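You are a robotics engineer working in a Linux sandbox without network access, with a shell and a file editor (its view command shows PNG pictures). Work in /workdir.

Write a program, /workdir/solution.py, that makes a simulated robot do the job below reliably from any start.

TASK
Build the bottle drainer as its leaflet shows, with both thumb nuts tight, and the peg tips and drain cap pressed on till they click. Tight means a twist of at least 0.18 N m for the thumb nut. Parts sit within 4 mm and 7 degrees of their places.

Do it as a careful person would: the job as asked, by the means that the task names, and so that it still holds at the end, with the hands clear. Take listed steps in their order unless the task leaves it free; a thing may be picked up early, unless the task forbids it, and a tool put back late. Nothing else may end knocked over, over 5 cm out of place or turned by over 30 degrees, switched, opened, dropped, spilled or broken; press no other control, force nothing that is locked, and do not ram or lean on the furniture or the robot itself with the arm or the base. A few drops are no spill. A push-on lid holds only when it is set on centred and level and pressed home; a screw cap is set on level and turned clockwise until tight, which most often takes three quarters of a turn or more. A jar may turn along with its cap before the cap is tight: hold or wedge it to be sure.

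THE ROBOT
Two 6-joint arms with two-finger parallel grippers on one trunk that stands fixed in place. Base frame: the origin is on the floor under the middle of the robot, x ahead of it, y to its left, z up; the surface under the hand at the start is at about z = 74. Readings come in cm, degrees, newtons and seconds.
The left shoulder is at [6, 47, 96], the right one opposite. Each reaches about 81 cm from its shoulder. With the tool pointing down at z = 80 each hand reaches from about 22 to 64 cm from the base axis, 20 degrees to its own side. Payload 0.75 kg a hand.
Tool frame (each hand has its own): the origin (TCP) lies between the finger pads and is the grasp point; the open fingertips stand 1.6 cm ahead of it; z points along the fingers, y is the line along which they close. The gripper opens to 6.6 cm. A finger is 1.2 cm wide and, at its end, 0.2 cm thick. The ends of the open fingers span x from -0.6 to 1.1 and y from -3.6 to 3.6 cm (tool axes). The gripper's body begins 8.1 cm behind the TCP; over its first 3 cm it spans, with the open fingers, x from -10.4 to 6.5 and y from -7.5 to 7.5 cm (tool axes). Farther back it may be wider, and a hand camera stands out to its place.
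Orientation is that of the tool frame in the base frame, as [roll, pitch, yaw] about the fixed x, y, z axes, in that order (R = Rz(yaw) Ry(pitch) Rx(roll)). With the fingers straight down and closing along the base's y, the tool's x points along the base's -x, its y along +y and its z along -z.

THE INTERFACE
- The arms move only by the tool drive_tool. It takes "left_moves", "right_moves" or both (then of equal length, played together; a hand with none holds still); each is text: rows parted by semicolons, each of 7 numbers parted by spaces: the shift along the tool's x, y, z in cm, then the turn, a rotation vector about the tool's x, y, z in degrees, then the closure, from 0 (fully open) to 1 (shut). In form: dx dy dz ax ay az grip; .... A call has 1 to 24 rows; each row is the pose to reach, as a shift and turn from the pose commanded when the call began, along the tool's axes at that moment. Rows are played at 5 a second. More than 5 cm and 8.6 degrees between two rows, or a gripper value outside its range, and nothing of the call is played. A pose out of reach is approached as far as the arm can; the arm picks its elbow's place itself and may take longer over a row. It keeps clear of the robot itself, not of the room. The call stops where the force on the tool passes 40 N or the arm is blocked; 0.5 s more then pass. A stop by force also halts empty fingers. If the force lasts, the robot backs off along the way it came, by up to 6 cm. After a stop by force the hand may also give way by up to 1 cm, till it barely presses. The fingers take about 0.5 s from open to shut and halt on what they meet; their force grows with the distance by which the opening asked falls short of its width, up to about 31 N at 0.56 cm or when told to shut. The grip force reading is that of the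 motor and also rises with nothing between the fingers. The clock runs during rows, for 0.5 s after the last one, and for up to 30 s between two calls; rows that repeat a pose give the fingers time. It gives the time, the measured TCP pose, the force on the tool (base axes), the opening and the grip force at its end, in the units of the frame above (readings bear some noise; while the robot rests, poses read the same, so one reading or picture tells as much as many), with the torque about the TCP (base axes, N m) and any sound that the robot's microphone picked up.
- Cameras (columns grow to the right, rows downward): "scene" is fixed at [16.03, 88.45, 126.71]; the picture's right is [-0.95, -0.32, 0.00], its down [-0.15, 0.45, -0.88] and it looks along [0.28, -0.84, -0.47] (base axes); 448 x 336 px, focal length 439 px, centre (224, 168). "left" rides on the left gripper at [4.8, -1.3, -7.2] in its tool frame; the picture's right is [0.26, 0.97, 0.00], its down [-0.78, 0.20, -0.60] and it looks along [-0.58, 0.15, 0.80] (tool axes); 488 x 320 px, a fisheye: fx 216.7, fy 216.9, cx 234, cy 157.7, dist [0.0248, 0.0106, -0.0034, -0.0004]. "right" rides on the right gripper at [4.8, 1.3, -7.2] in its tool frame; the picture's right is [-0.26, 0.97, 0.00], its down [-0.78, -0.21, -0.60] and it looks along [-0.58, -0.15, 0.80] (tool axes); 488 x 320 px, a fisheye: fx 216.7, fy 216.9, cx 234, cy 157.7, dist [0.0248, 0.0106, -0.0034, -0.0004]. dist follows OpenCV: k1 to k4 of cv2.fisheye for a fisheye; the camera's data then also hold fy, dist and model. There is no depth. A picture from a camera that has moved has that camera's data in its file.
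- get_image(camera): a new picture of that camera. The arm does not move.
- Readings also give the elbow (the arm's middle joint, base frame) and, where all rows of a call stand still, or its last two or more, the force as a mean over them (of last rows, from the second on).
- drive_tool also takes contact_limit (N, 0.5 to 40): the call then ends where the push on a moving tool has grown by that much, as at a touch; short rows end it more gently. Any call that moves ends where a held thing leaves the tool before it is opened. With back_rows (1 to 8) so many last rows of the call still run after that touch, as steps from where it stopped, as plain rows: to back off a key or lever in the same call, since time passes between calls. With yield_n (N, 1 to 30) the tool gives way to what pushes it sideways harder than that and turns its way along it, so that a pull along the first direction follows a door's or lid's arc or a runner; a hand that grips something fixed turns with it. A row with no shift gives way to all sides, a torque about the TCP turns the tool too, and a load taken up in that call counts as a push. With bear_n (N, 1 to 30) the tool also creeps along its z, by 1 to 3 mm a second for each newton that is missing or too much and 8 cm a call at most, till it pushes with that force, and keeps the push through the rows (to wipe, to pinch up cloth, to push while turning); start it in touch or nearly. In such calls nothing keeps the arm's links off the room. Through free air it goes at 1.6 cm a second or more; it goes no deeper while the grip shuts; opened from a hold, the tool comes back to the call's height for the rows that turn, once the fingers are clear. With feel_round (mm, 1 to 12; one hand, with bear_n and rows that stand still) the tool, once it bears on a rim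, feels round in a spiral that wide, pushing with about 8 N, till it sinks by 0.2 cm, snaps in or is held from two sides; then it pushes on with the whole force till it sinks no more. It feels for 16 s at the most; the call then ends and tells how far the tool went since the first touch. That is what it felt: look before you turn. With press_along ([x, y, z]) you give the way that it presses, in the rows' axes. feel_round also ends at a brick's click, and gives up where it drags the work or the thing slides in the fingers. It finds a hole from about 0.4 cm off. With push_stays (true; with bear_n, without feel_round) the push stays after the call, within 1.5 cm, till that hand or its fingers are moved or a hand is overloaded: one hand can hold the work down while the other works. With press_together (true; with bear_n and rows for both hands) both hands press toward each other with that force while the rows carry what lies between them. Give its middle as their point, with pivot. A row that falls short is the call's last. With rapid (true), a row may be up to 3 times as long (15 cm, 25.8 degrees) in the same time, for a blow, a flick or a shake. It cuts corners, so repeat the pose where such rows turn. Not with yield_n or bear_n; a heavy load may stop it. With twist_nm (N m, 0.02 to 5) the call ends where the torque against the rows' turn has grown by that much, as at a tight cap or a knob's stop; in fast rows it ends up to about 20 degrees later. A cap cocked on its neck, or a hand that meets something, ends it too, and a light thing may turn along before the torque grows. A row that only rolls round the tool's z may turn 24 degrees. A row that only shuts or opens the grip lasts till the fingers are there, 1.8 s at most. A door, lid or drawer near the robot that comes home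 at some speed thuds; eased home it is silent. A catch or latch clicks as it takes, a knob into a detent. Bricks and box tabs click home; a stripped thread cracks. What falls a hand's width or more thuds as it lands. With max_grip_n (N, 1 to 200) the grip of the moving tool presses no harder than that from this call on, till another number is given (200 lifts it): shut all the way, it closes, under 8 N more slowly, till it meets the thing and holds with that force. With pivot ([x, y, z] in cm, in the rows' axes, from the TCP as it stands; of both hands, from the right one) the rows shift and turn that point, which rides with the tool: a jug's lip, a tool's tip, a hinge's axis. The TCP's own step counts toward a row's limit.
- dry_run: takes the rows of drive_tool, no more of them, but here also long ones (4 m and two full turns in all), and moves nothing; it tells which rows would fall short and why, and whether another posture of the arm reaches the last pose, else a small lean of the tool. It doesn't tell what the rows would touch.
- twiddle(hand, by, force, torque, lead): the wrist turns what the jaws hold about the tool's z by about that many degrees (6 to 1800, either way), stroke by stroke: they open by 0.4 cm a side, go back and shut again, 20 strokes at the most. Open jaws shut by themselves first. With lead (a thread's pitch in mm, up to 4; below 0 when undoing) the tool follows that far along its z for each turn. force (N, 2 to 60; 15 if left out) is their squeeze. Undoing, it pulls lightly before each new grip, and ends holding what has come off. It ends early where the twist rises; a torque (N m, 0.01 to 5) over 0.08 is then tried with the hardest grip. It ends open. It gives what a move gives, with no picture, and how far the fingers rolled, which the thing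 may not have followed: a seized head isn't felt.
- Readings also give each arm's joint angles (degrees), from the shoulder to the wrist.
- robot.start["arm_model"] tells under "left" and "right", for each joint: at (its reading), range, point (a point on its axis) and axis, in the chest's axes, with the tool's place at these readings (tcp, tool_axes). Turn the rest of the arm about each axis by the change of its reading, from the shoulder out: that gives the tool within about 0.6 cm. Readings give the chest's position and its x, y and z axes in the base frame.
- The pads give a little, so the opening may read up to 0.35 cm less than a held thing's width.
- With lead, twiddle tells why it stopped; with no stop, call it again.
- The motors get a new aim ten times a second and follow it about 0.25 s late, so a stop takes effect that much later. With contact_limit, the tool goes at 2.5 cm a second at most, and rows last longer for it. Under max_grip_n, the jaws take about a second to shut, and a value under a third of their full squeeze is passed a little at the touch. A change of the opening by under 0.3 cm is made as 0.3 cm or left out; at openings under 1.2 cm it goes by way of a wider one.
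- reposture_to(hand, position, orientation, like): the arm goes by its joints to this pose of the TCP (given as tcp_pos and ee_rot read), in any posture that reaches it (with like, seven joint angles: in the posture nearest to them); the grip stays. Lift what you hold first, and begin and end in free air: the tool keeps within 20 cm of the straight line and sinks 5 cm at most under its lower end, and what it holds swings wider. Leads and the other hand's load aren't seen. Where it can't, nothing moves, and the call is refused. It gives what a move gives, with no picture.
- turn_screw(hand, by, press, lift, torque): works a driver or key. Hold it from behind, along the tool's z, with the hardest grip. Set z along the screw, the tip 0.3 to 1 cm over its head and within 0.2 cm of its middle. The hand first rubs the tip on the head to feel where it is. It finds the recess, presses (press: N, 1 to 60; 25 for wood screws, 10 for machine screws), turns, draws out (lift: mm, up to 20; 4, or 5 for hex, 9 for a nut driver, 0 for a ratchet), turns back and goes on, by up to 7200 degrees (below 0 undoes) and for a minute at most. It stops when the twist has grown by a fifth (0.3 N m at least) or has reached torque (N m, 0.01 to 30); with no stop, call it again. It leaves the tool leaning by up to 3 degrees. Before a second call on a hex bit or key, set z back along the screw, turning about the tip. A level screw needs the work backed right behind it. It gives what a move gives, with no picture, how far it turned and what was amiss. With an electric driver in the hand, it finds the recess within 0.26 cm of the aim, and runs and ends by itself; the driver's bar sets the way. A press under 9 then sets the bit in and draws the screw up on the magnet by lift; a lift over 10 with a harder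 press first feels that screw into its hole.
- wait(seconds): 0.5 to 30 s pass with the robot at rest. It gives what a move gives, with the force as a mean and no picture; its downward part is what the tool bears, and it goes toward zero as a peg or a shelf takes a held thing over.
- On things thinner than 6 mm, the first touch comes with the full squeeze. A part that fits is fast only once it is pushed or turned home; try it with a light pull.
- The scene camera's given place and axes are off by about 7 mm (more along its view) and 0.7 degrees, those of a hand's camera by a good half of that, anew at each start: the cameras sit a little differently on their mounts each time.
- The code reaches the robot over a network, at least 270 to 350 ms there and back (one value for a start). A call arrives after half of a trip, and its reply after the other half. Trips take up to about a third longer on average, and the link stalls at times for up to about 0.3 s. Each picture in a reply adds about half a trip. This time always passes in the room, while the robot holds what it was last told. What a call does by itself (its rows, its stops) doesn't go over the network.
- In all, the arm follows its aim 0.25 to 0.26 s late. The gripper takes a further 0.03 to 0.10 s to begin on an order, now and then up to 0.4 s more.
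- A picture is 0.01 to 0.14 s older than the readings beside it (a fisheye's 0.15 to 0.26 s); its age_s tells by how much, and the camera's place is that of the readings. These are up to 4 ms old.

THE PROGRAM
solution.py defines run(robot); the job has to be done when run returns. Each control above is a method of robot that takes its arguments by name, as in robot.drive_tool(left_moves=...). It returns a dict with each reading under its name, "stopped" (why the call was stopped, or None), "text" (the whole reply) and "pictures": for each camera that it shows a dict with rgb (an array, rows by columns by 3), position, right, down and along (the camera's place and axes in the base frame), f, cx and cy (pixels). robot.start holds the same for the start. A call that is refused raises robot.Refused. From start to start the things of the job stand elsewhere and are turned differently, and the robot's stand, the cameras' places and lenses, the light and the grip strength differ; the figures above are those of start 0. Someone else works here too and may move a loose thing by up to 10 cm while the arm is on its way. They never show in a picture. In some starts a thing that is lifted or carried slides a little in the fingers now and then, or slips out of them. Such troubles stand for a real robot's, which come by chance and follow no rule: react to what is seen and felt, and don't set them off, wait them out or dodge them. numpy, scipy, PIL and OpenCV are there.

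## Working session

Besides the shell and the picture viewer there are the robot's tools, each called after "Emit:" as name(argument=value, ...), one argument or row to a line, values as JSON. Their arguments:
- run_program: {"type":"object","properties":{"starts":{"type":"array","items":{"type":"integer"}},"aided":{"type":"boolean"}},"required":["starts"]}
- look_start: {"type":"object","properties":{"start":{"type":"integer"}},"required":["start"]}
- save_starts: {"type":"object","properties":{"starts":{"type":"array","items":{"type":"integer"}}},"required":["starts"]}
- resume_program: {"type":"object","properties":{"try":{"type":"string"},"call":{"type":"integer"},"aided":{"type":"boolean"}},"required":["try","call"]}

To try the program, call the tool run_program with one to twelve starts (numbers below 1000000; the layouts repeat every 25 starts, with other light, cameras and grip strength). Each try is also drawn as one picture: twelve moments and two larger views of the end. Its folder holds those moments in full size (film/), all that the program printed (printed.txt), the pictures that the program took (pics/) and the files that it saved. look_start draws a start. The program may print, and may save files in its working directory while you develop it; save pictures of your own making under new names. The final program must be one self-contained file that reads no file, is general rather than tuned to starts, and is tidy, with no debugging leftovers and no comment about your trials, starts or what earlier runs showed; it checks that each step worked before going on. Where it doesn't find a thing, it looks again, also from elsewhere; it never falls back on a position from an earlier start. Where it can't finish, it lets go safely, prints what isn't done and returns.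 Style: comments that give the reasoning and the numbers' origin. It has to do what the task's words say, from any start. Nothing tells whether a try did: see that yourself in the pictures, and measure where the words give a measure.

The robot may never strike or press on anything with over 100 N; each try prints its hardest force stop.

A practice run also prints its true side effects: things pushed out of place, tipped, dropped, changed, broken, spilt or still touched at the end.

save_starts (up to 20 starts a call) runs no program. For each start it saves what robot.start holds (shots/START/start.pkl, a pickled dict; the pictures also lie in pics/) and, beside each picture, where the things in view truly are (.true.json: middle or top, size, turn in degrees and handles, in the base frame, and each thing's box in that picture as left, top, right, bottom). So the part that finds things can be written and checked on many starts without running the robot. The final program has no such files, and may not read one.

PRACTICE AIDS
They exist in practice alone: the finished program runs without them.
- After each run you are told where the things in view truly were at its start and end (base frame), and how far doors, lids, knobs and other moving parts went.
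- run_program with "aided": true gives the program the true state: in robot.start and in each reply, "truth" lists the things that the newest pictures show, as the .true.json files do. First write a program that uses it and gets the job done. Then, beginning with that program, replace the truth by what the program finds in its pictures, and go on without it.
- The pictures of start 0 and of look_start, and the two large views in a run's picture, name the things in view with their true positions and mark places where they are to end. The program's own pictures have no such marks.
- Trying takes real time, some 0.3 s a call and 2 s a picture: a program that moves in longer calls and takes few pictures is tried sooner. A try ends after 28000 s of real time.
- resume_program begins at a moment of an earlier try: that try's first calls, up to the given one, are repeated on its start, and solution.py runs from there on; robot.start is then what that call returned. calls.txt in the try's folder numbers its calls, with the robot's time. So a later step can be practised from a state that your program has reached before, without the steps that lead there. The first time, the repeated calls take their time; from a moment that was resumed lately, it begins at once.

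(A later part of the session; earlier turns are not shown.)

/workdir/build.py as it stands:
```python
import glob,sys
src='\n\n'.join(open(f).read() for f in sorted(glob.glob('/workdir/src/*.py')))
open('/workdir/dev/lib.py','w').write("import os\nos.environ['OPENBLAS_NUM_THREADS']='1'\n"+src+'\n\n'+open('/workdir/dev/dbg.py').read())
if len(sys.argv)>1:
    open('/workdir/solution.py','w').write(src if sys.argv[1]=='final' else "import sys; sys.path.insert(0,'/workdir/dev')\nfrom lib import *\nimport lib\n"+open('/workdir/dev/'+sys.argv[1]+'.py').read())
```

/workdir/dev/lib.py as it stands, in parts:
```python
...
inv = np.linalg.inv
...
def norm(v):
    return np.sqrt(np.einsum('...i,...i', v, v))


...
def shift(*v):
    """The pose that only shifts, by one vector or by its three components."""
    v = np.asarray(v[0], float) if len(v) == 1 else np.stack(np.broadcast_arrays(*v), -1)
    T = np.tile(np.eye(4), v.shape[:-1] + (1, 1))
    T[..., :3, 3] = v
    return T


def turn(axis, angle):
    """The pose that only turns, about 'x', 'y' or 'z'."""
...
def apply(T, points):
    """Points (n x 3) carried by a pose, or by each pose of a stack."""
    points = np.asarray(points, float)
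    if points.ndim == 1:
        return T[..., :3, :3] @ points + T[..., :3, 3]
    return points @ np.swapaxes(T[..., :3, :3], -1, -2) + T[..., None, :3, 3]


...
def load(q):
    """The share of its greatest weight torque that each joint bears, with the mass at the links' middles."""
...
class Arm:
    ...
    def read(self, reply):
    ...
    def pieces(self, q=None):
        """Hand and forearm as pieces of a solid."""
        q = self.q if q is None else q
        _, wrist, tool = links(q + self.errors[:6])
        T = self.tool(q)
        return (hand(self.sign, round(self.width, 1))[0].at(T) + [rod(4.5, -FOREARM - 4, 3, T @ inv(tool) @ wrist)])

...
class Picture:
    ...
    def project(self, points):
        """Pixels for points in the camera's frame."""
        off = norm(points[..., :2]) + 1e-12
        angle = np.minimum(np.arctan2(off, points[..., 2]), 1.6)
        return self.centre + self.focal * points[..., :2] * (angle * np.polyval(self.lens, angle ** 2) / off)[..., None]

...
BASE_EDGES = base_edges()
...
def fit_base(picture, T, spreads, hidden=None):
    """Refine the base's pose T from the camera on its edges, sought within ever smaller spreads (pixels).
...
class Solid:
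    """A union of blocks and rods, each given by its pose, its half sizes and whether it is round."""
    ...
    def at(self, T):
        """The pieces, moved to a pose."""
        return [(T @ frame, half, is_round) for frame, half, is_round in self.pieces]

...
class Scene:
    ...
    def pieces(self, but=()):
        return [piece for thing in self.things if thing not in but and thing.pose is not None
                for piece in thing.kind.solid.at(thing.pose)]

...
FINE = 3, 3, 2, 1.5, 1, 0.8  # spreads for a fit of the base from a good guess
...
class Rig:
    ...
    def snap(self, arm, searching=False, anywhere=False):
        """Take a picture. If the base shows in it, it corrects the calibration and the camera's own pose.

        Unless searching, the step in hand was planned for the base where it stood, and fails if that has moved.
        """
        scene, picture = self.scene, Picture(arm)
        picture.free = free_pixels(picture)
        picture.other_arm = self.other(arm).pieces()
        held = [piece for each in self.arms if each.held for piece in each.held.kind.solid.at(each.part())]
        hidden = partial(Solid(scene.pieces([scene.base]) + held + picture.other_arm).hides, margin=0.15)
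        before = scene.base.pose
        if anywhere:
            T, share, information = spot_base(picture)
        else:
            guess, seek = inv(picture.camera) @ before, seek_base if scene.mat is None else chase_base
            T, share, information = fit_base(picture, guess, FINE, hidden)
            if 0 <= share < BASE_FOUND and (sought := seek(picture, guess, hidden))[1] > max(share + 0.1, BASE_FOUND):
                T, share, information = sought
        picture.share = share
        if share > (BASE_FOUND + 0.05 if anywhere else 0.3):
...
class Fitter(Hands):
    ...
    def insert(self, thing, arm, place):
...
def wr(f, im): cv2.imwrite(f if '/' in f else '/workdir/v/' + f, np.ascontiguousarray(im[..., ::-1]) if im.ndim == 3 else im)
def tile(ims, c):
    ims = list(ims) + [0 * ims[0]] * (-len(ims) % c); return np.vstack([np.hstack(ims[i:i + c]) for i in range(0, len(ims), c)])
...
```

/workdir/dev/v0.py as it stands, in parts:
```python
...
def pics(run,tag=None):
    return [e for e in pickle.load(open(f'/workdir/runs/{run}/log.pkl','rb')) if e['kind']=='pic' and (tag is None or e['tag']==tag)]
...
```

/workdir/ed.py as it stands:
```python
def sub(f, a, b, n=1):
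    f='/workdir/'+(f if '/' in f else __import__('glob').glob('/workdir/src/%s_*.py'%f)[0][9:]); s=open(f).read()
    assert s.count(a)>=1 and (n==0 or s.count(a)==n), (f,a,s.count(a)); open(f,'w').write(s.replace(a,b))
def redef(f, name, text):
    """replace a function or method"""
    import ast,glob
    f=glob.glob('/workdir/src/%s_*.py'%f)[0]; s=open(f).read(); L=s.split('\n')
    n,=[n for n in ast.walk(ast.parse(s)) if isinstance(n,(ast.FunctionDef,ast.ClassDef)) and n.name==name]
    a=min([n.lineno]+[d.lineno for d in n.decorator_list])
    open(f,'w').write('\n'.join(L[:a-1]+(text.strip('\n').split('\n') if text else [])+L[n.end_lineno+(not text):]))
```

```bash
cd /workdir; cat src/l_job.py dev/dbg.py dev/e6.py; cat tb.sh lg.sh sh.py
```

```text
# ---------------------------------------------------------------- the job

class Job(Fitter):
    """The leaflet's steps in their order, each tried again from a new look if it fails."""
    ATTEMPTS = 5

    def __init__(self, robot):
        super().__init__(robot)
        self.chosen_stand = None  # the base's pose when it was last found fit to work on
        self.undone = []

    def look_again(self, near):
        """Look round a point from several sides, then over the whole mat, till every part is accounted for."""
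        scene, pictures = self.scene, []
        self.base_touched()
        close = [(*(near[:2] + off), roll) for off, roll in (((-7, 0), 0), ((3, 7), 70), ((3, -7), -70))]
        for wide in (False, True):
            for arm in self.arms:
                if not arm.held:
                    whole = [(*(scene.mat[:2, 3] + (x, arm.sign * y)), arm.sign * roll) for x, y, roll in (
                        (-12, 8, 90), (-12, 32, 60), (12, 30, 60), (12, 8, 10), (-14, 12, 0), (-6, 32, -20), (6, 18, -90))]
                    arm.jaws(OPENING, rows=0)
                    pictures += [self.snap(arm, searching=True) for view in (whole if wide else close)
                                 if self.look_down(arm, *view)]
                    self.travel(arm, self.home(arm))
            self.settle(pictures)
            keep((pictures, scene, near), 'look%d.pkl' % SPY.n)  # DEV
            scene.review(pictures, near)
            scene.survey(pictures)
            say('looked again', near, [kind.name for kind in ORDER if scene.lacks(kind)])  # DEV
            if not any(map(scene.lacks, ORDER)):
                return

    def withdraw(self, arm):
        """Bring an arm home after any trouble, with its part if it still has it."""
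        arm.play(np.zeros((2, 6)))
        if (thing := arm.held) and (arm.width < 0.15 or arm.closure < 1):  # it has slipped out, or was let go
            self.last_place, arm.held = arm.part()[:3, 3], None
            if thing.pose is None and not self.other(arm).held:
                thing.pose = thing.origin
                self.scene.things.remove(thing)
                self.scene.missing.append(thing)
        if span(arm.goal, self.home(arm)) > 3:
            if not arm.held and arm.closure == 1:
                arm.jaws(arm.width + AJAR)
            try:
                self.travel(arm, self.home(arm))
            except Failed:
                arm.slide(self.stand_off(arm, arm.tool(), self.obstacles(arm), arm.width), 0.8)
                self.travel(arm, self.home(arm))

    def recover(self, let_go):
        """Bring both hands up and clear, and find out how things lie where the trouble was."""
        for arm in self.arms:
            self.withdraw(arm)
        for arm in self.arms:
            if arm.held and let_go:
                self.put_away(arm)
        if self.last_place is not None:
            self.look_again(self.last_place)

    def insist(self, step, *arguments):
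        """Try a step till it works, and tell whether it did. A part that has failed twice is set down and taken anew."""
        for attempt in range(self.ATTEMPTS):
            self.whim = 0.5 * attempt
            try:
                if attempt:
                    self.recover(attempt > 1 and any(arm.held and arm.held.holder is None for arm in self.arms))
                step(*arguments)
                return True
            except (Failed, self.robot.Refused) as trouble:
                print('Trying again:' if attempt + 1 < self.ATTEMPTS else 'Giving up:', trouble)
                troubled(self, step, trouble)  # DEV
        return False

    def set_up(self):
        """Have the base where the hands reach it well, and the small parts where the rail will not cut them off."""
        self.slide_base()
        self.chosen_stand = self.scene.base.pose

    def fit(self, kind, place):
        """Fit the part of a kind that is in a hand or already in this seat, or else the easiest to bring."""
        scene = self.scene
        held = [arm.held for arm in self.arms if arm.held]
        if not held and displacement(self.chosen_stand, scene.base.pose) > 3:
            self.set_up()
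        goal = scene.base.pose @ place
        loose = [thing for thing in scene.of(kind) if thing.place is None and thing not in held]
        there = [thing for thing in loose if norm((thing.pose - goal)[:2, 3]) < 0.6]
        if there and (there[0].pose - goal)[2, 3] < leeway(kind) and kind not in CLICKING:
            scene.mount(there[0], place)
        if not scene.fitted(kind, place):
            if held and held[0].kind is not kind:
                raise Failed('a hand still holds the %s' % held[0].kind.name)
            if not held + loose:
                raise Failed('no %s was found' % kind.name)
            routes = {thing: self.route(thing, goal, HANDLING[kind].entry + 2) for thing in held or there or loose}
            thing = min(routes, key=lambda each: routes[each][0])
            say('=====', kind.name, legs_text(routes[thing][1]), routes[thing][0])  # DEV
            leg = self.fetch(thing, routes[thing][1])
            self.insert(thing, leg.arm, place @ inv(goal) @ leg.end)
        if kind is NUT:
            self.tighten(*scene.fitted(kind, place))

    def inspect(self):
        """Look at the finished work from both sides, and bring the hands clear."""
        middle, pictures = self.scene.base.pose[:2, 3], []
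        for arm in self.arms:
            arm.jaws(OPENING, rows=0)
            pictures += [self.snap(arm, searching=True) for x, y, roll in ((-8, 8, 0), (4, 14, 70), (4, -2, -70))
                         if self.look_down(arm, *(middle + (x, arm.sign * y)), arm.sign * roll, 20, height=104)]
            self.travel(arm, self.home(arm))
        self.undone += ['a %s was not seen in its place at the end' % thing.kind.name
                        for thing in self.scene.built()[1:] if not self.is_seated(thing, pictures)]

    def build(self):
        scene = self.scene
        self.chosen_stand = scene.base.pose
        if any(map(scene.lacks, ORDER)):
            self.insist(self.look_again, scene.base.pose[:3, 3])
        self.insist(self.set_up)
        for kind in ORDER:
            if kind is POST:
                self.insist(self.bring_forward)
            # The far places first, so that the arm need not reach over the parts that it has fitted.
            side = np.mean([thing.origin[1, 3] for thing in scene.of(kind)] or [0])
            shoulder = self.arms[int(side < 0)].shoulder
            for place in sorted(HANDLING[kind].places, key=lambda T: -norm(apply(scene.base.pose, T[:3, 3]) - shoulder)):
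                borne = kind not in RESTS_ON or all(scene.fitted(RESTS_ON[kind], place @ shift(foot))
                                                    for foot in FEET.get(kind, ((0, 0, 0),)))
                if not (borne and self.insist(self.fit, kind, place)):
                    self.undone.append('a %s is not %s' % (kind.name, 'tight' if kind is NUT else 'fitted'))
                    if not self.insist(self.recover, True):
                        raise Failed('the hands could not be freed, so all from the %s on is left undone' % kind.name)
        self.insist(self.inspect)


def run(robot):
    job = Job(robot)
    try:
        if not job.insist(job.survey):
            raise Failed('the kit was not found, so nothing is built')
        job.build()
    except Failed as trouble:
        job.undone.append(str(trouble))
    print('Not done: ' + '; '.join(job.undone) if job.undone else 'The bottle drainer is built.')
# dev-only logging, appended after the sources
import sys, os, time, pickle
np.set_printoptions(precision=2, suppress=True, linewidth=220)
cv2.setNumThreads(1)
class Spy:
    def __init__(s, robot):
        s._r = robot; s.start = robot.start; s.Refused = robot.Refused; s.n = 0; s.t = 0; s.truth = robot.start.get('truth'); s.calls = open('spy.pkl', 'wb')
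    def __getattr__(s, name):
        f = getattr(s._r, name)
        def g(**kw):
            s.n += 1
            try: o = f(**kw)
            except s.Refused as e:
                say('REFUSED', name, e); raise
            s.t = o.get('t', s.t); s.truth = o.get('truth') or s.truth; watch(o)
            if name != 'get_image':
                extra = [l for l in o['text'].split('\n') if not l.startswith(('left_', 'right_', 'chest', 't:', 'stops so far')) and 'joints allow' not in l]
                if extra: say('  !', [l.replace('; the commanded pose is now the measured one', ' (reset)') for l in extra])
            pickle.dump((s.n, name, kw, {k: v for k, v in o.items() if k not in ('pictures', 'text')}), s.calls); s.calls.flush()
            return o
        return g
SPY = None; OUT = None
def say(*a):
    if OUT is None: print(*a)
    else: print('[%d %.0fs c%.0f]' % (SPY.n, SPY.t, time.process_time()), *['%.2f' % x if isinstance(x, float) else x for x in a], file=OUT, flush=True)
def begin(robot):
    global SPY, OUT
    OUT = open('out.txt', 'w'); SPY = Spy(robot); return SPY, int(os.getcwd().split('start')[-1])
Arm.__getstate__ = lambda s: {k: v for k, v in s.__dict__.items() if k != 'robot'}
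def wr(f, im): cv2.imwrite(f if '/' in f else '/workdir/v/' + f, np.ascontiguousarray(im[..., ::-1]) if im.ndim == 3 else im)
def tile(ims, c):
    ims = list(ims) + [0 * ims[0]] * (-len(ims) % c); return np.vstack([np.hstack(ims[i:i + c]) for i in range(0, len(ims), c)])
def load_data(run):
    arms, pics, S, st = pickle.load(open(f'/workdir/runs/{run}/data.pkl', 'rb'))
    for p in pics: p.camera = p.arm.tool(p.q) @ p.arm.eye(); p.free = free_pixels(p)
    return arms, pics, S, st
def gam(im, g=.7): return (255 * (im / 255.) ** g).astype(np.uint8)
def crop(p, P, half, size=300, items=(), up=EZ):
    """pinhole close-up of world point P (half = half width in cm), with edges of (solid, T) drawn"""
    e = p.camera[:3, 3]; z = unit(P - e); x = unit(np.cross(z, up)); y = np.cross(z, x); d = norm(P - e)
    v, u = (np.mgrid[:size, :size] + .5) / size * 2 * half - half
    uv = p.pixels(P + u[..., None] * x + v[..., None] * y).astype(np.float32)
    im = gam(cv2.remap(p.rgb, uv, None, cv2.INTER_CUBIC))
    for solid, T in items:
        E, o = solid.edges(apply(inv(T), e), half / size * 16); W = apply(T, E[:, 0]) - e
        for w, oo in zip(W, o):
            c = (np.array([w @ x, w @ y]) / (w @ z) * d + half) / (2 * half) * size - .5
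            if abs(c).max() < 2000: cv2.circle(im, tuple(np.int32(c * 16)), 12, (255, 0, 255) if oo else (0, 255, 255), -1, cv2.LINE_AA, 4)
    return im
def refit_survey(s):
    arms, pics, S, st = load_data(f'007_start{s}'); pics = [p for p in pics if p.tag in ('first', 'survey')]
    S = [(a, q, i, T @ shift(0, 0, .1), w) for a, q, i, T, w in S]; calibrate(arms, S, st)
    for p in pics: p.camera = p.arm.tool(p.q) @ p.arm.eye()
    sc = Scene(); sc.base = Thing(BASE, flat(*st[0])); sc.things.append(sc.base); sc.survey(pics)
    return arms, pics, S, st, sc
def _kind(n): return [k for k in globals().values() if isinstance(k, Kind) and k.name == n][0]
Kind.__reduce__ = lambda s: (_kind, (s.name,))
Rig.__getstate__ = Arm.__getstate__
Picture.__getstate__ = lambda s: {**s.__dict__, 'free': None if s.free is None else s.free.astype(bool)}
def _ps(s, d):
    s.__dict__.update(d)
    if s.free is not None: s.free = s.free.astype(np.float32)
Picture.__setstate__ = _ps
def keep(o, f): pickle.dump(o, open(f, 'wb'))
def survey_pics(s):
    arms, S, st, sc = pickle.load(open(f'/workdir/v/survey{s}.pkl', 'rb'))
    if s >= 12: return pickle.load(open(f'/workdir/runs/009_start{s}/survey.pkl', 'rb')).pictures, sc
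    pics = [p for p in load_data(f'007_start{s}')[1] if p.tag in ('first', 'survey')]
    for p in pics: p.arm = arms[p.arm.side == 'right']; p.camera = p.arm.tool(p.q) @ p.arm.eye()
    return pics, sc
Picture.other_arm = None
TR = [0]
def trace(tag, kind, pictures, T, *a):
    TR[0] += 1; say('#%d' % TR[0], tag, kind.name, 'base', [int(100 * getattr(p, 'share', 0)) for p in pictures], *a)
    if OUT is not None:
        os.makedirs('tr', exist_ok=True); keep((tag, kind, pictures, T), 'tr/%d.pkl' % TR[0])
def show_trace(run, ns, size=240, cols=6, f='a.png', draw=True):
    ims = []
    for n in ns:
        r, n = n if isinstance(n, tuple) else (run, n)
        tag, kind, pics, T = pickle.load(open(f'/workdir/runs/{r}/tr/{n}.pkl', 'rb'))
        for p in pics:
            im = crop(p, apply(T, kind.height * .3 * EZ), 15 if kind is BAR else kind.height * .6 + 2.5, size, [(kind.solid, T)] if draw else [])
            cv2.putText(im, f'{n} {tag} {p.arm.side[0]}', (3, 14), 0, .45, (255, 255, 0), 1); ims.append(im)
    wr(f, tile(ims, cols))
def resume(cls, robot, s):
    job = cls(robot); old, S, st, job.scene = pickle.load(open(f'/workdir/v/survey{s}.pkl', 'rb')); job.stands = st[:1]
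    for a, o in zip(job.arms, old): a.errors = o.errors; a.reposture(job.home(a)); a.goal = a.q
    job.sightings = [(job.arms[x[0].side == 'right'],) + tuple(x[1:]) for x in S]
    job.scene.missing = []
    for t in job.scene.things: t.origin = t.pose
    return job
def true_rel(name, P, base):
    """truth of the thing of that name nearest to P, against the true base"""
    b = [t for t in SPY.truth or [] if t['name'] == 'drainer base']; c = [t for t in SPY.truth or [] if name in t['name']]
    if not b or not c: return None
    t = min(c, key=lambda t: norm(np.array(t['centre']) - P)); return base[:3, :3].T @ (np.array(t['centre']) - b[0]['centre'] + (0, 0, 2.2)), t['yaw'] - b[0]['yaw'], t['tilt'], t['foot_top_z']
def replay(run):
    """per call: side, aims of rows, measured q, reply"""
    f = open(f'/workdir/runs/{run}/spy.pkl', 'rb'); aim = {}; out = []
    def q_of(side, pos, rot):
        T = shift(np.array(pos) - (6, 47 if side == 'left' else -47, 96)); T[:3, :3] = Rotation.from_euler('xyz', rot, degrees=True).as_matrix(); return joints(T)
    while True:
        try: n, name, kw, o = pickle.load(f)
        except EOFError: return out
        if name == 'reposture_to': aim[kw['hand']] = q_of(kw['hand'], kw['position'], kw['orientation'])
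        if name == 'drive_tool':
            side = 'left' if 'left_moves' in kw else 'right'; rows = np.array([r.split() for r in kw[side + '_moves'].split(';')], float)
            aims = np.r_[[aim[side]], joints(links(aim[side])[2] @ pose(rows[:, :6]))]; aim[side] = aims[-1]
            out.append((n, side, aims, q_of(side, o[side + '_tcp_pos'], o[side + '_ee_rot']), o))
def legs_text(legs): return '+'.join('%s%.0f' % (l.arm.side[0].upper(), between((l.end @ l.grasp)[:3, 2], -EZ)) + ('s' if l.width == .6 else '') for l in legs)
def true_off(thing, base):
    r = true_rel(thing.kind.name, thing.middle(), base)
    if r is None: return None
    d = r[0] - apply(inv(base), thing.middle())
    return (d, r[2]) if norm(d) < 2.5 else None
KNOWN = {}
def watch(o):
    """tell of things that turn up at a new place, away from the hands"""
    for t in o.get('truth') or []:
        c = np.array(t['centre']); K = KNOWN.setdefault(t['name'], [])
        if all(norm(c - k) > 1 for k in K):
            K.append(c); d = min(norm(c - o[s + '_tcp_pos']) for s in ('left', 'right') if s + '_tcp_pos' in o) if 'left_tcp_pos' in o else -1
            n = {'saucer hoop': 4, 'bottle peg': 4, 'peg tip': 4, 'square post': 2, 'thumb nut': 2}.get(t['name'], 1)
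            if len(K) > n and t['foot_top_z'][0] < 74.7: say('TRUTH', t['name'], c, 'tilt', t['tilt'], 'yaw', t['yaw'], 'hand %.0f' % d)

class Enough(Exception): pass
NTROUBLE = [0]
def troubled(job, step, trouble):
    import traceback
    say('TROUBLE', step.__name__, trouble, [f.name for f in traceback.extract_tb(trouble.__traceback__)[1:]][:5]); NTROUBLE[0] += 1
    if OUT is not None:
        keep((job.arms, job.scene), 'fail%d.pkl' % SPY.n)
        if NTROUBLE[0] > 6 or SPY.t > 3000: raise Enough()
import traceback
def run(robot):
    robot,start=begin(robot); t0=time.time(); watch(robot.start)
    try:
        if start<24: J=resume(Job,robot,start)
        else: J=Job(robot); J.survey(); keep(J,'survey.pkl'); say('surveyed',len(J.scene.things)); del J.pictures
        J.build(); say('DONE',J.undone)
    except Exception: say(traceback.format_exc()[-700:])
    print(len(J.scene.built()),'T %.0f cpu %.0f'%(time.time()-t0,time.process_time()))
#!/bin/bash
# tb.sh pattern before runs...
p=$1; b=$2; shift 2
for r in "$@"; do grep -B$b "TROUBLE.*\($p\)" $r/out.txt | grep -v '^--' | W=${W:-150} ./lg.sh | sed -E "s/^\[([0-9]+) [0-9]+s\]/${r##*start}@\1/; s/TROUBLE [a-z_]+ /!! /; s/ \['.*//"; done
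#!/bin/bash
cat "$@" | sed -E 's/ +/ /g;s/\[ /[/g;s/ \]/]/g;s/([^0-9])0\.([0-9])/\1.\2/g;s/array//g;s/ c[0-9]+\]/]/' | cut -c1-${W:-260}
# sh.py run-prefix start:n,... : close-ups of traces
import sys; sys.path.insert(0,'dev')
from lib import *
show_trace(None,[('%s_start%s'%(sys.argv[1],a.split(':')[0]),int(a.split(':')[1])) for a in sys.argv[2].split(',')],size=int(sys.argv[3]) if len(sys.argv)>3 else 240,cols=int(sys.argv[4]) if len(sys.argv)>4 else 6,draw=len(sys.argv)<6)
```

```bash
cd /workdir; W=170 ./tb.sh "was not seen" 3 runs/014_* | head -70
```

```text
35@938 #88 sight bottle peg base [30, 36] share .69 unsure .055 off [.21 .01 .2 -.59 1.49 0.]
35@940 held [.66 .62 .66 .63 .69 .67]
35@940 #89 sight bottle peg base [30, 36, 37] share .66 unsure .052 off [.12 .02 .13 -.68 .9 -.01]
35@941 !! the seat of the bottle peg was not seen
35@953 ===== bottle peg R25 .79
35@959 #90 sight bottle peg base [39, 36] share .66 unsure .060 off [-.11 .01 -.28 -.13 -1.25 -0.]
35@961 #91 sight bottle peg base [39, 36, 35] share .60 unsure .052 off [-.19 0. .19 .15 -.42 0.]
35@962 !! the seat of the bottle peg was not seen
35@980 #92 sight bottle peg base [36, 35] share .72 unsure .059 off [.15 -.01 -.62 -0. -.55 -.01]
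35@982 held [.64 .66 .64 .63 .59 .63]
35@982 #93 sight bottle peg base [36, 35, 35] share .64 unsure .053 off [.09 .01 -.04 .17 .48 -.01]
35@983 !! the seat of the bottle peg was not seen
36@696 gripped 5.10 [.03 .01 -.21]
36@704 #56 sight cutlery box base [39, 26] share .22 unsure .051 off [.05 .04 -.05 -.17 .58 .07]
36@706 #57 sight cutlery box base [39, 26, 27] share .27 unsure .049 off [.07 .04 -.07 -.16 .4 .17]
36@707 !! the seat of the cutlery box was not seen
36@860 held [.56 .57 .59 .6 .55 .53]
36@860 #77 sight bottle peg base [26, 31] share .56 unsure .081 off [-.09 .01 .34 .32 -.83 .02]
36@862 #78 sight bottle peg base [26, 31, 30] share .51 unsure .067 off [-.07 .01 .33 .37 -.24 .02]
36@863 !! the seat of the bottle peg was not seen
36@883 #79 sight bottle peg base [23, 25] share .64 unsure .111 off [.08 0. -1.61 -.33 -1.8 -.01]
36@885 held [.54 .55 .59 .6 .55 .53]
36@885 #80 sight bottle peg base [23, 25, 27] share .60 unsure .099 off [.09 0. -2.49 -.02 .14 -0.]
36@886 !! the seat of the bottle peg was not seen
36@899 ===== bottle peg R30 1.21
36@906 #81 sight bottle peg base [31, 31] share .60 unsure .159 off [.19 -.02 .04 .16 1.49 -.02]
36@908 #82 sight bottle peg base [31, 31, 30] share .56 unsure .136 off [.19 -.01 -.09 .17 1.8 -.01]
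36@909 !! the seat of the bottle peg was not seen
36@923 ===== bottle peg R30 1.19
36@930 #83 sight bottle peg base [30, 29] share .66 unsure .110 off [-.12 .03 .08 -.5 -2.19 .05]
36@932 #84 sight bottle peg base [30, 29, 30] share .58 unsure .090 off [-.15 .03 .1 -.4 -1.46 .05]
36@933 !! the seat of the bottle peg was not seen
36@946 ===== bottle peg R30 .98
36@953 #85 sight bottle peg base [29, 31] share .54 unsure .169 off [.13 -.03 -.26 .03 -1.53 -.03]
36@955 #86 sight bottle peg base [29, 31, 30] share .51 unsure .150 off [.05 -.02 -.36 .17 -1.12 -.03]
36@956 !! the seat of the bottle peg was not seen
36@989 gripped 1.03 [.1 -.07 -.05]
36@995 #88 sight bottle peg base [38, 34] share .56 unsure .051 off [-.34 -.02 -.04 .07 .79 .02]
36@997 #89 sight bottle peg base [38, 34, 32] share .54 unsure .046 off [-.43 -.02 .01 .12 .38 .01]
36@998 !! the seat of the bottle peg was not seen
37@767 gripped 5.12 [.05 -.18 -.03]
37@774 #72 sight cutlery box base [34, 32] share .65 unsure .029 off [.03 .02 -.02 .07 .65 .02]
37@776 #73 sight cutlery box base [34, 32, 34] share .68 unsure .032 off [.01 .01 -.06 .22 .06 -.27]
37@777 !! the seat of the cutlery box was not seen
37@790 ===== cutlery box L40 1.57
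37@797 #74 sight cutlery box base [35, 35] share .67 unsure .029 off [.03 .01 .04 -.04 .55 .34]
37@799 #75 sight cutlery box base [35, 35, 35] share .69 unsure .029 off [.03 0. .03 .04 .5 .23]
37@800 !! the seat of the cutlery box was not seen
37@837 held [.57 .57 .4 .6 .53]
37@837 #77 sight cutlery box base [33, 33] share .57 unsure .033 off [-.01 .03 -.07 -.1 .26 -.35]
37@839 #78 sight cutlery box base [33, 33, 34] share .61 unsure .032 off [-.02 .02 -.08 -.04 .21 -.42]
37@840 !! the seat of the cutlery box was not seen
37@878 #80 sight cutlery box base [33, 33] share .69 unsure .030 off [-.08 -.03 .12 .17 -.32 -2.36]
37@880 held [.5 .54 .53 .64 .5]
37@880 #81 sight cutlery box base [33, 33, 34] share .64 unsure .027 off [-.24 -.04 .2 .1 -2.64 -3.32]
37@881 !! the seat of the cutlery box was not seen
37@909 gripped 5.12 [0. -.02 -.12]
37@916 #83 sight cutlery box base [32, 33] share .66 unsure .030 off [-.03 .04 -.02 .1 .81 -.1]
37@918 #84 sight cutlery box base [32, 33, 35] share .68 unsure .032 off [-.05 .03 -.07 .21 .24 -.31]
37@919 !! the seat of the cutlery box was not seen
37@1096 gripped 1.05 [.05 -.06 -.12]
37@1104 #104 sight bottle peg base [35, 37] share .67 unsure .061 off [-.16 .02 -.22 .15 .57 .06]
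37@1106 #105 sight bottle peg base [35, 37, 38] share .68 unsure .051 off [-.17 .02 -.25 .14 .67 .07]
37@1107 !! the seat of the bottle peg was not seen
37@1118 ===== bottle peg R45 1.34
37@1124 #106 sight bottle peg base [33, 37] share .69 unsure .063 off [-.15 .01 -.23 -.11 -.05 .02]
37@1126 #107 sight bottle peg base [33, 37, 37] share .70 unsure .052 off [-.16 .02 -.25 -.06 -.02 .03]
37@1127 !! the seat of the bottle peg was not seen
38@919 gripped 1.06 [.05 -.09 -.06]
38@925 #76 sight bottle peg base [35, 39] share .64 unsure .056 off [-.1 -.02 -.07 -.08 .9 .01]
```

```bash
cd /workdir; cat > sb.py <<'E'
# sb.py run start:n,... : base fit drawn in the trace's pictures
import sys; sys.path.insert(0,'dev')
from lib import *
ims=[]
for a in sys.argv[2].split(','):
    s,n=a.split(':'); tag,kind,pics,T=pickle.load(open(f'runs/{sys.argv[1]}_start{s}/tr/{n}.pkl','rb'))
    for p in pics[:int(sys.argv[3]) if len(sys.argv)>3 else 2]:
        im=cv2.resize(p.rgb,None,fx=2,fy=2,interpolation=cv2.INTER_CUBIC)
        if p.sighting:
            uv=p.project(apply(p.sighting[0],BASE_EDGES[::2,0]))
            for u in uv: cv2.circle(im,tuple(np.int32((u*2+.5)*16)),12,(255,0,255),-1,cv2.LINE_AA,4)
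        im=np.ascontiguousarray(im[:480,120:-120])
        cv2.putText(im,'%s %s %.2f'%(a,p.arm.side,p.share),(3,14),0,.5,(255,255,0),1); ims.append(im)
wr('a.png',tile(ims,2))
E
python sb.py 014 35:88,37:72; for s in 35 36 37 38 44 45; do echo $s; grep -o "sight [a-z ]* base \[[0-9, ]*\]" runs/014_start$s/out.txt | sed 's/sight //;s/ base//' | awk '{printf "%s ", $0}' | sed 's/[a-z]* \([a-z]*\) \[/\1[/g;s/, /,/g' | cut -c1-420; echo; done
```

```text
35
cap[54,69] bar[65,75] bar[65,75,75] bar[64,74] bar[64,74,73] nut[74,74] box[36,47] box[36,47,48] box[31,47] box[31,47,46]divider[48,40] hoop[60,62] hoop[50,48] hoop[47,51] hoop[41,44] peg[30,36] peg[30,36,37] peg[39,36] peg[39,36,35] peg[36,35] peg[36,35,35] 

36
cap[50,59] post[47,73] post[45,70] post[54,63] post[55,64] post[60,60] bar[51,44] box[39,26] box[39,26,27] box[40,26]divider[62,28] hoop[59,49] hoop[51,38] hoop[37,41] hoop[36,39] hoop[36,39,40] peg[26,31] peg[26,31,30] peg[23,25] peg[23,25,27] peg[31,31] peg[31,31,30] peg[30,29] peg[30,29,30] peg[29,31] peg[29,31,30] peg[38,34] peg[38,34,32] 

37
cap[54,66] cap[47,63] bar[51,77] nut[73,68] box[34,32] box[34,32,34] box[35,35] box[35,35,35] box[33,33] box[33,33,34] box[33,33] box[33,33,34] box[32,33] box[32,33,35] hoop[73,65] hoop[63,53] hoop[50,47] hoop[50,34] peg[43,41] peg[39,55] peg[35,37] peg[35,37,38] peg[33,37] peg[33,37,37] 

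38
cap[52,48] cap[61,38] cap[60,38] cap[57,45] post[73,58] bar[56,54] bar[56,54,76] bar[66,75] box[48,37]divider[61,26] hoop[63,55] hoop[54,45] hoop[49,43] hoop[41,51] peg[38,45] peg[35,39] peg[35,39,37] peg[38,36] peg[38,36,37] 

44
cap[51,69] cap[50,70] bar[59,80] bar[59,80,82] nut[71,80] box[40,39]divider[77,30]divider[77,30,29] hoop[55,50] hoop[53,45] hoop[39,44] hoop[43,42] peg[33,43] peg[33,43,44] peg[35,36] peg[35,36,40] peg[31,38] peg[31,38,34] peg[34,41] peg[31,39] peg[31,39,38] peg[33,38] peg[33,38,39] 

45
cap[49,58] cap[55,58] cap[62,60] cap[67,60] bar[52,69] nut[61,72] nut[46,61] box[31,29] box[31,29,31] box[29,30] box[29,30,29] box[38,29] box[38,29,28] box[29,30] box[29,30,30] box[36,32] box[36,32,33] hoop[63,48] hoop[57,47] hoop[48,41] hoop[46,39] peg[26,46] peg[26,47] peg[34,41] peg[34,38] peg[34,38,37] 
```

View /workdir/v/a.png

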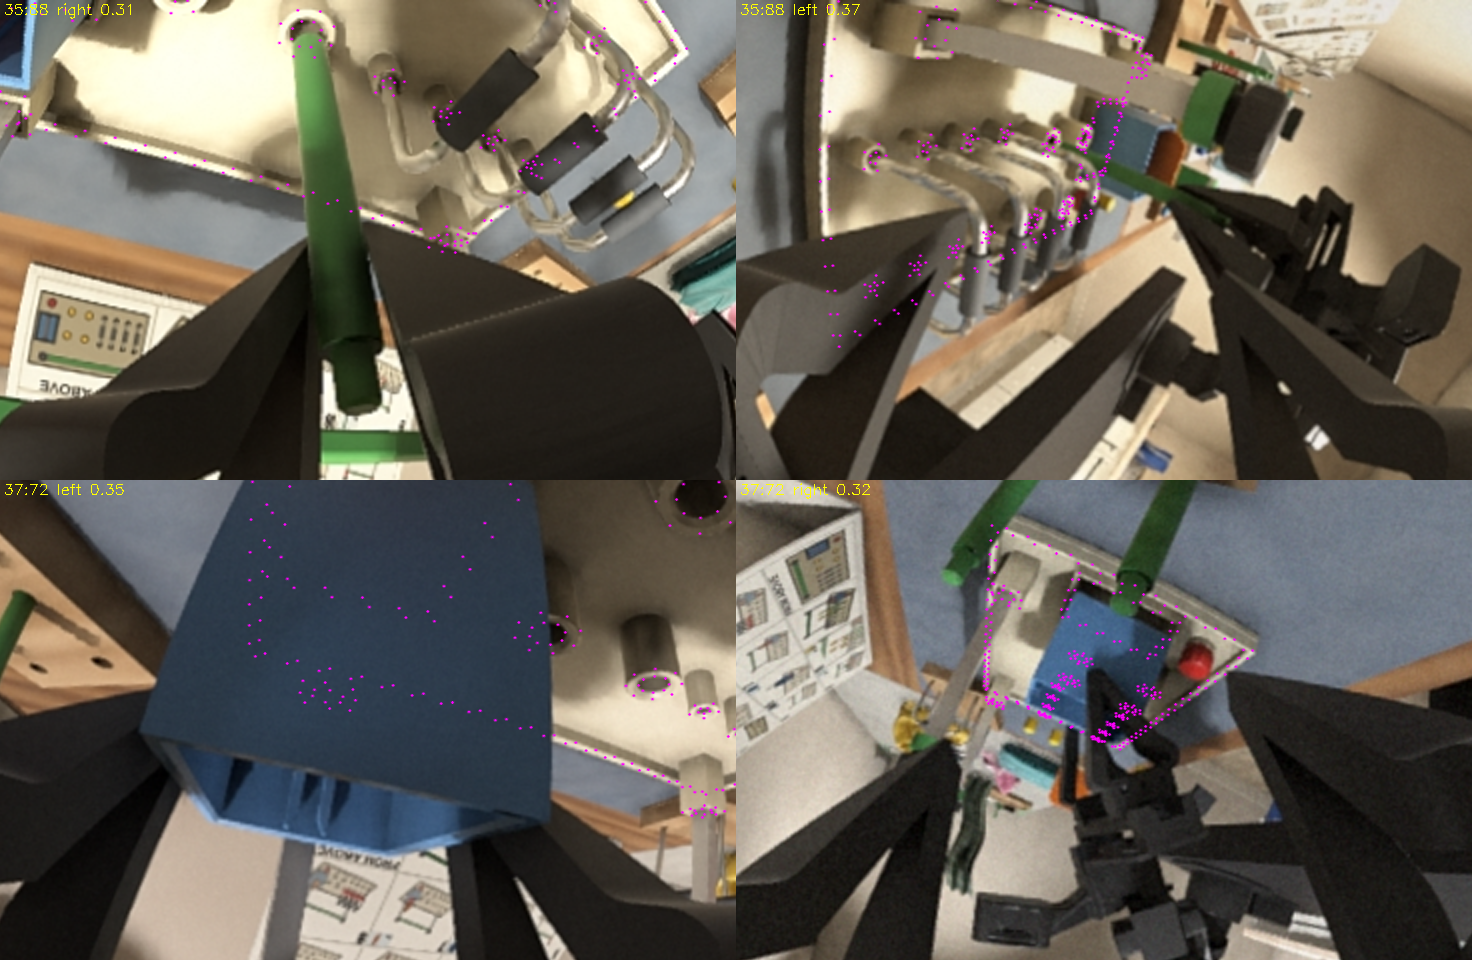

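```bash
cd /workdir; grep -n "hidden" o2/h_rig.py o2/c_base.py | head; ls o2
```

```text
o2/h_rig.py:111:        hidden = partial(Solid(self.scene.pieces([self.scene.base]) + held + picture.other_arm).hides, margin=0.15)
o2/h_rig.py:116:            T, share, information = fit_base(picture, guess, FINE, hidden)
o2/h_rig.py:117:            if 0 <= share < BASE_FOUND and (sought := seek_base(picture, guess, hidden))[1] > max(share + 0.1, BASE_FOUND):
o2/c_base.py:104:def fit_base(picture, T, spreads, hidden=None):
o2/c_base.py:112:    if hidden is not None:
o2/c_base.py:113:        seen[seen] = ~hidden(BASE_EDGES[seen, 0] + 0.05 * EZ, eye)
o2/c_base.py:152:def seek_base(picture, T, hidden=None):
o2/c_base.py:155:    best = max((fit_base(picture, guess, (5, 5, 3, 3, 2, 1.5, 1), hidden) for guess in guesses), key=lambda f: f[1])
o2/c_base.py:156:    return fit_base(picture, best[0], (2, 1, 0.8), hidden)
a_geom.py
b_arm.py
c_base.py
d_shapes.py
e_parts.py
f_see.py
g_scene.py
h_rig.py
i_plan.py
j_hands.py
k_fit.py
l_job.py
```

```bash
cd /workdir; cat > t17.py <<'E'
import sys,glob,re; sys.path.insert(0,'dev')
from lib import *
rng=np.random.default_rng(0)
for r in sorted(glob.glob('runs/014_*')):
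    L=open(r+'/out.txt').read().split('\n'); done=set()
    for i,l in enumerate(L):
        if 'TROUBLE' in l and 'seat of' in l:
            n=int(l[1:].split()[0]); m=re.search(r'#(\d+) sight',' '.join(L[i-2:i][::-1]))
            tag,kind,pics,T=pickle.load(open(f'{r}/tr/{m.group(1)}.pkl','rb'))
            if kind in done: continue
            done.add(kind); arms,sc=pickle.load(open(f'{r}/fail{n}.pkl','rb')); out=[]
            for p in pics:
                hid=partial(Solid(Solid(sc.pieces([sc.base])+kind.solid.at(T)+p.other_arm).at(inv(sc.base.pose))).hides,margin=.15)
                g=inv(p.camera)@sc.base.pose; f=fit_base(p,g,FINE,hid)
                false=[]
                for k in range(8):
                    ff=fit_base(p,g@turn('z',45*k)@shift(rng.uniform(1,5),0,0)@turn('z',-45*k+rng.uniform(-8,8)),FINE,hid)
                    if norm(apply(ff[0],BASE_EDGES[:,0])-apply(f[0],BASE_EDGES[:,0])).mean()>.4: false.append(ff[1])
                out.append('%.2f>%.2f (false %.2f) d%.2f'%(p.share,f[1],max(false+[0]),norm(apply(p.camera@f[0]@inv(sc.base.pose),T[:3,3])-T[:3,3])))
            print(r[-2:],kind.name,*out,sep=' | ')
E
python t17.py
```

```text
35 | bottle peg | 0.31>0.65 (false 0.35) d0.03 | 0.37>0.60 (false 0.34) d0.02 | 0.38>0.59 (false 0.38) d0.04
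36 | cutlery box | 0.39>0.58 (false 0.20) d0.10 | 0.26>0.49 (false 0.51) d0.15 | 0.27>0.51 (false 0.41) d0.16
36 | bottle peg | 0.26>0.43 (false 0.31) d0.07 | 0.31>0.52 (false 0.26) d0.09 | 0.30>0.53 (false 0.25) d0.07
37 | cutlery box | 0.35>0.61 (false 0.24) d0.10 | 0.32>0.72 (false 0.46) d0.02 | 0.35>0.73 (false 0.49) d0.03
37 | bottle peg | 0.35>0.58 (false 0.35) d0.03 | 0.38>0.62 (false 0.46) d0.13 | 0.38>0.59 (false 0.47) d0.12
38 | bottle peg | 0.36>0.63 (false 0.40) d0.01 | 0.40>0.59 (false 0.32) d0.07 | 0.37>0.59 (false 0.36) d0.05
40 | cutlery box | 0.34>0.46 (false 0.21) d0.09 | 0.24>0.59 (false 0.45) d0.22 | 0.25>0.60 (false 0.47) d0.20
42 | bottle peg | 0.32>0.43 (false 0.28) d0.11 | 0.31>0.67 (false 0.48) d0.07 | 0.33>0.70 (false 0.46) d0.09
44 | bottle peg | 0.31>0.58 (false 0.23) d0.21 | 0.38>0.59 (false 0.39) d0.13 | 0.35>0.57 (false 0.31) d0.17
45 | cutlery box | 0.32>0.53 (false 0.24) d0.15 | 0.29>0.61 (false 0.52) d0.11 | 0.31>0.59 (false 0.35) d0.04
45 | bottle peg | 0.35>0.51 (false 0.36) d0.09 | 0.39>0.57 (false 0.48) d0.14 | 0.37>0.56 (false 0.36) d0.15
46 | bottle peg | 0.30>0.50 (false 0.40) d0.15 | 0.36>0.71 (false 0.57) d0.03 | 0.38>0.73 (false 0.76) d0.04
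```

```bash
cd /workdir; cat > /tmp/p.py <<'E'
from ed import *
sub('h',"""        hidden = partial(Solid(scene.pieces([scene.base]) + held + picture.other_arm).hides, margin=0.15)
        before = scene.base.pose
""","""        cover, before = Solid(scene.pieces([scene.base]) + held + picture.other_arm), scene.base.pose
""")
sub('h',"""            T, share, information = fit_base(picture, guess, FINE, hidden)
""","""            hidden = partial(Solid(cover.at(inv(before))).hides, margin=0.15)
            T, share, information = fit_base(picture, guess, FINE, hidden)
""")
E
PYTHONPATH=. python /tmp/p.py; python build.py; W=130 ./tb.sh "not where it was" 1 runs/014_* | grep -v '!!'; cat t16.py
```

```text
35@685 #60 take cutlery box base [-100] share .23 off [-.02 -.21 -.02 0. -0. .51]
35@707 #61 take cutlery box base [-100] share .17 off [-.05 .26 -.01 -0. -0. -.85]
35@727 #62 take cutlery box base [-100] share .19 off [-.02 .09 -.01 0. 0. .43]
38@132 #5 take drain cap base [73] share .00 off [0. -0. 0. 0. 0. 0.]
38@546 #38 take thumb nut base [62] share .18 off [0. -.03 0. 0. -0. -0.]
39@96 #2 take peg tip base [52] share .00 off [0. 0. 0. -0. 0. -0.]
40@278 #18 take thumb nut base [-100] share .11 off [.17 .19 0. -0. 0. 0.]
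41@83 #1 take cutlery box base [65] share .12 off [-.35 .78 -0. 0. -0. -2.77]
41@124 #4 take cutlery box base [-100] share .17 off [.09 .81 0. 0. 0. .32]
41@144 #5 take cutlery box base [-100] share .11 off [.12 -.4 -0. 0. 0. .07]
41@163 #6 take cutlery box base [-100] share .13 off [.07 -.35 0. -0. 0. .03]
41@216 #10 take drain cap base [50] share .00 off [-0. 0. 0. 0. -0. 0.]
44@594 #47 take divider base [-100] share .18 off [-.1 -.07 -0. -.69 .74 .3]
44@613 #48 take divider base [-100] share .15 off [-0. .05 -0. -.25 .16 -.68]
46@914 #84 take divider base [56] share .21 off [-.01 .06 -.11 -.61 -.53 -.8]
46@1079 #106 take bottle peg base [-100] share .25 off [.07 .02 -0. -.14 .5 -0.]
# colours just inside the fitted outlines, and the mat's tint per camera
import sys,glob; sys.path.insert(0,'dev')
from lib import *
D=[];G={}
for r in sorted(glob.glob('runs/014_*')):
    J=pickle.load(open(r+'/survey.pkl','rb')); s=int(r[-2:])
    x,y=grid(np.arange(-16,17,2.),np.arange(-34,35,2.)); P=apply(J.scene.mat,np.c_[x,y,0*x]); P=P[Solid(J.scene.pieces()).distance(P)>2]
    for side in ('left','right'):
        per=[]
        for p in J.pictures:
            if p.arm.side==side:
                uv=p.pixels(P); c=sample(p.rgb,uv)[sample(p.free,uv)>.99].astype(float); c=c[(c.max(1)<245)&(c.min(1)>25)]
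                if len(c)>20: per.append(np.r_[np.median(c/c[:,1:2],0),np.median(c[:,1])])
        G[s,side]=np.median(per,0); print(s,side[0],np.median(per,0)[[0,2,3]],np.std(per,0)[[0,2]].round(3),end=' | ' if side=='left' else '\n')
    for f in glob.glob(r+'/tr/*.pkl'):
        tag,kind,pics,T=pickle.load(open(f,'rb'))
        if kind is BASE or tag=='nut': continue
        for p in pics:
            seen=inv(p.camera)@T; E,o=kind.solid.edges(inv(seen)[:3,3],.4); at,al,n=project_edges(p,seen,E[o]); uv=at-2*n
            c=sample(p.rgb,uv)[sample(p.free,uv)>.99]
            if len(c)>8: D.append((s,p.arm.side,kind.name,tag,c))
keep((D,G),'v/col.pkl')
```

```bash
cd /workdir; grep -n "cover.at" src/h_rig.py; python sh.py 014 35:60,35:61,41:1,41:4,41:5,44:47,44:48,46:84,46:106,38:38,40:18,36:56 240 7
```

```text
131:            hidden = partial(Solid(cover.at(inv(before))).hides, margin=0.15)
```

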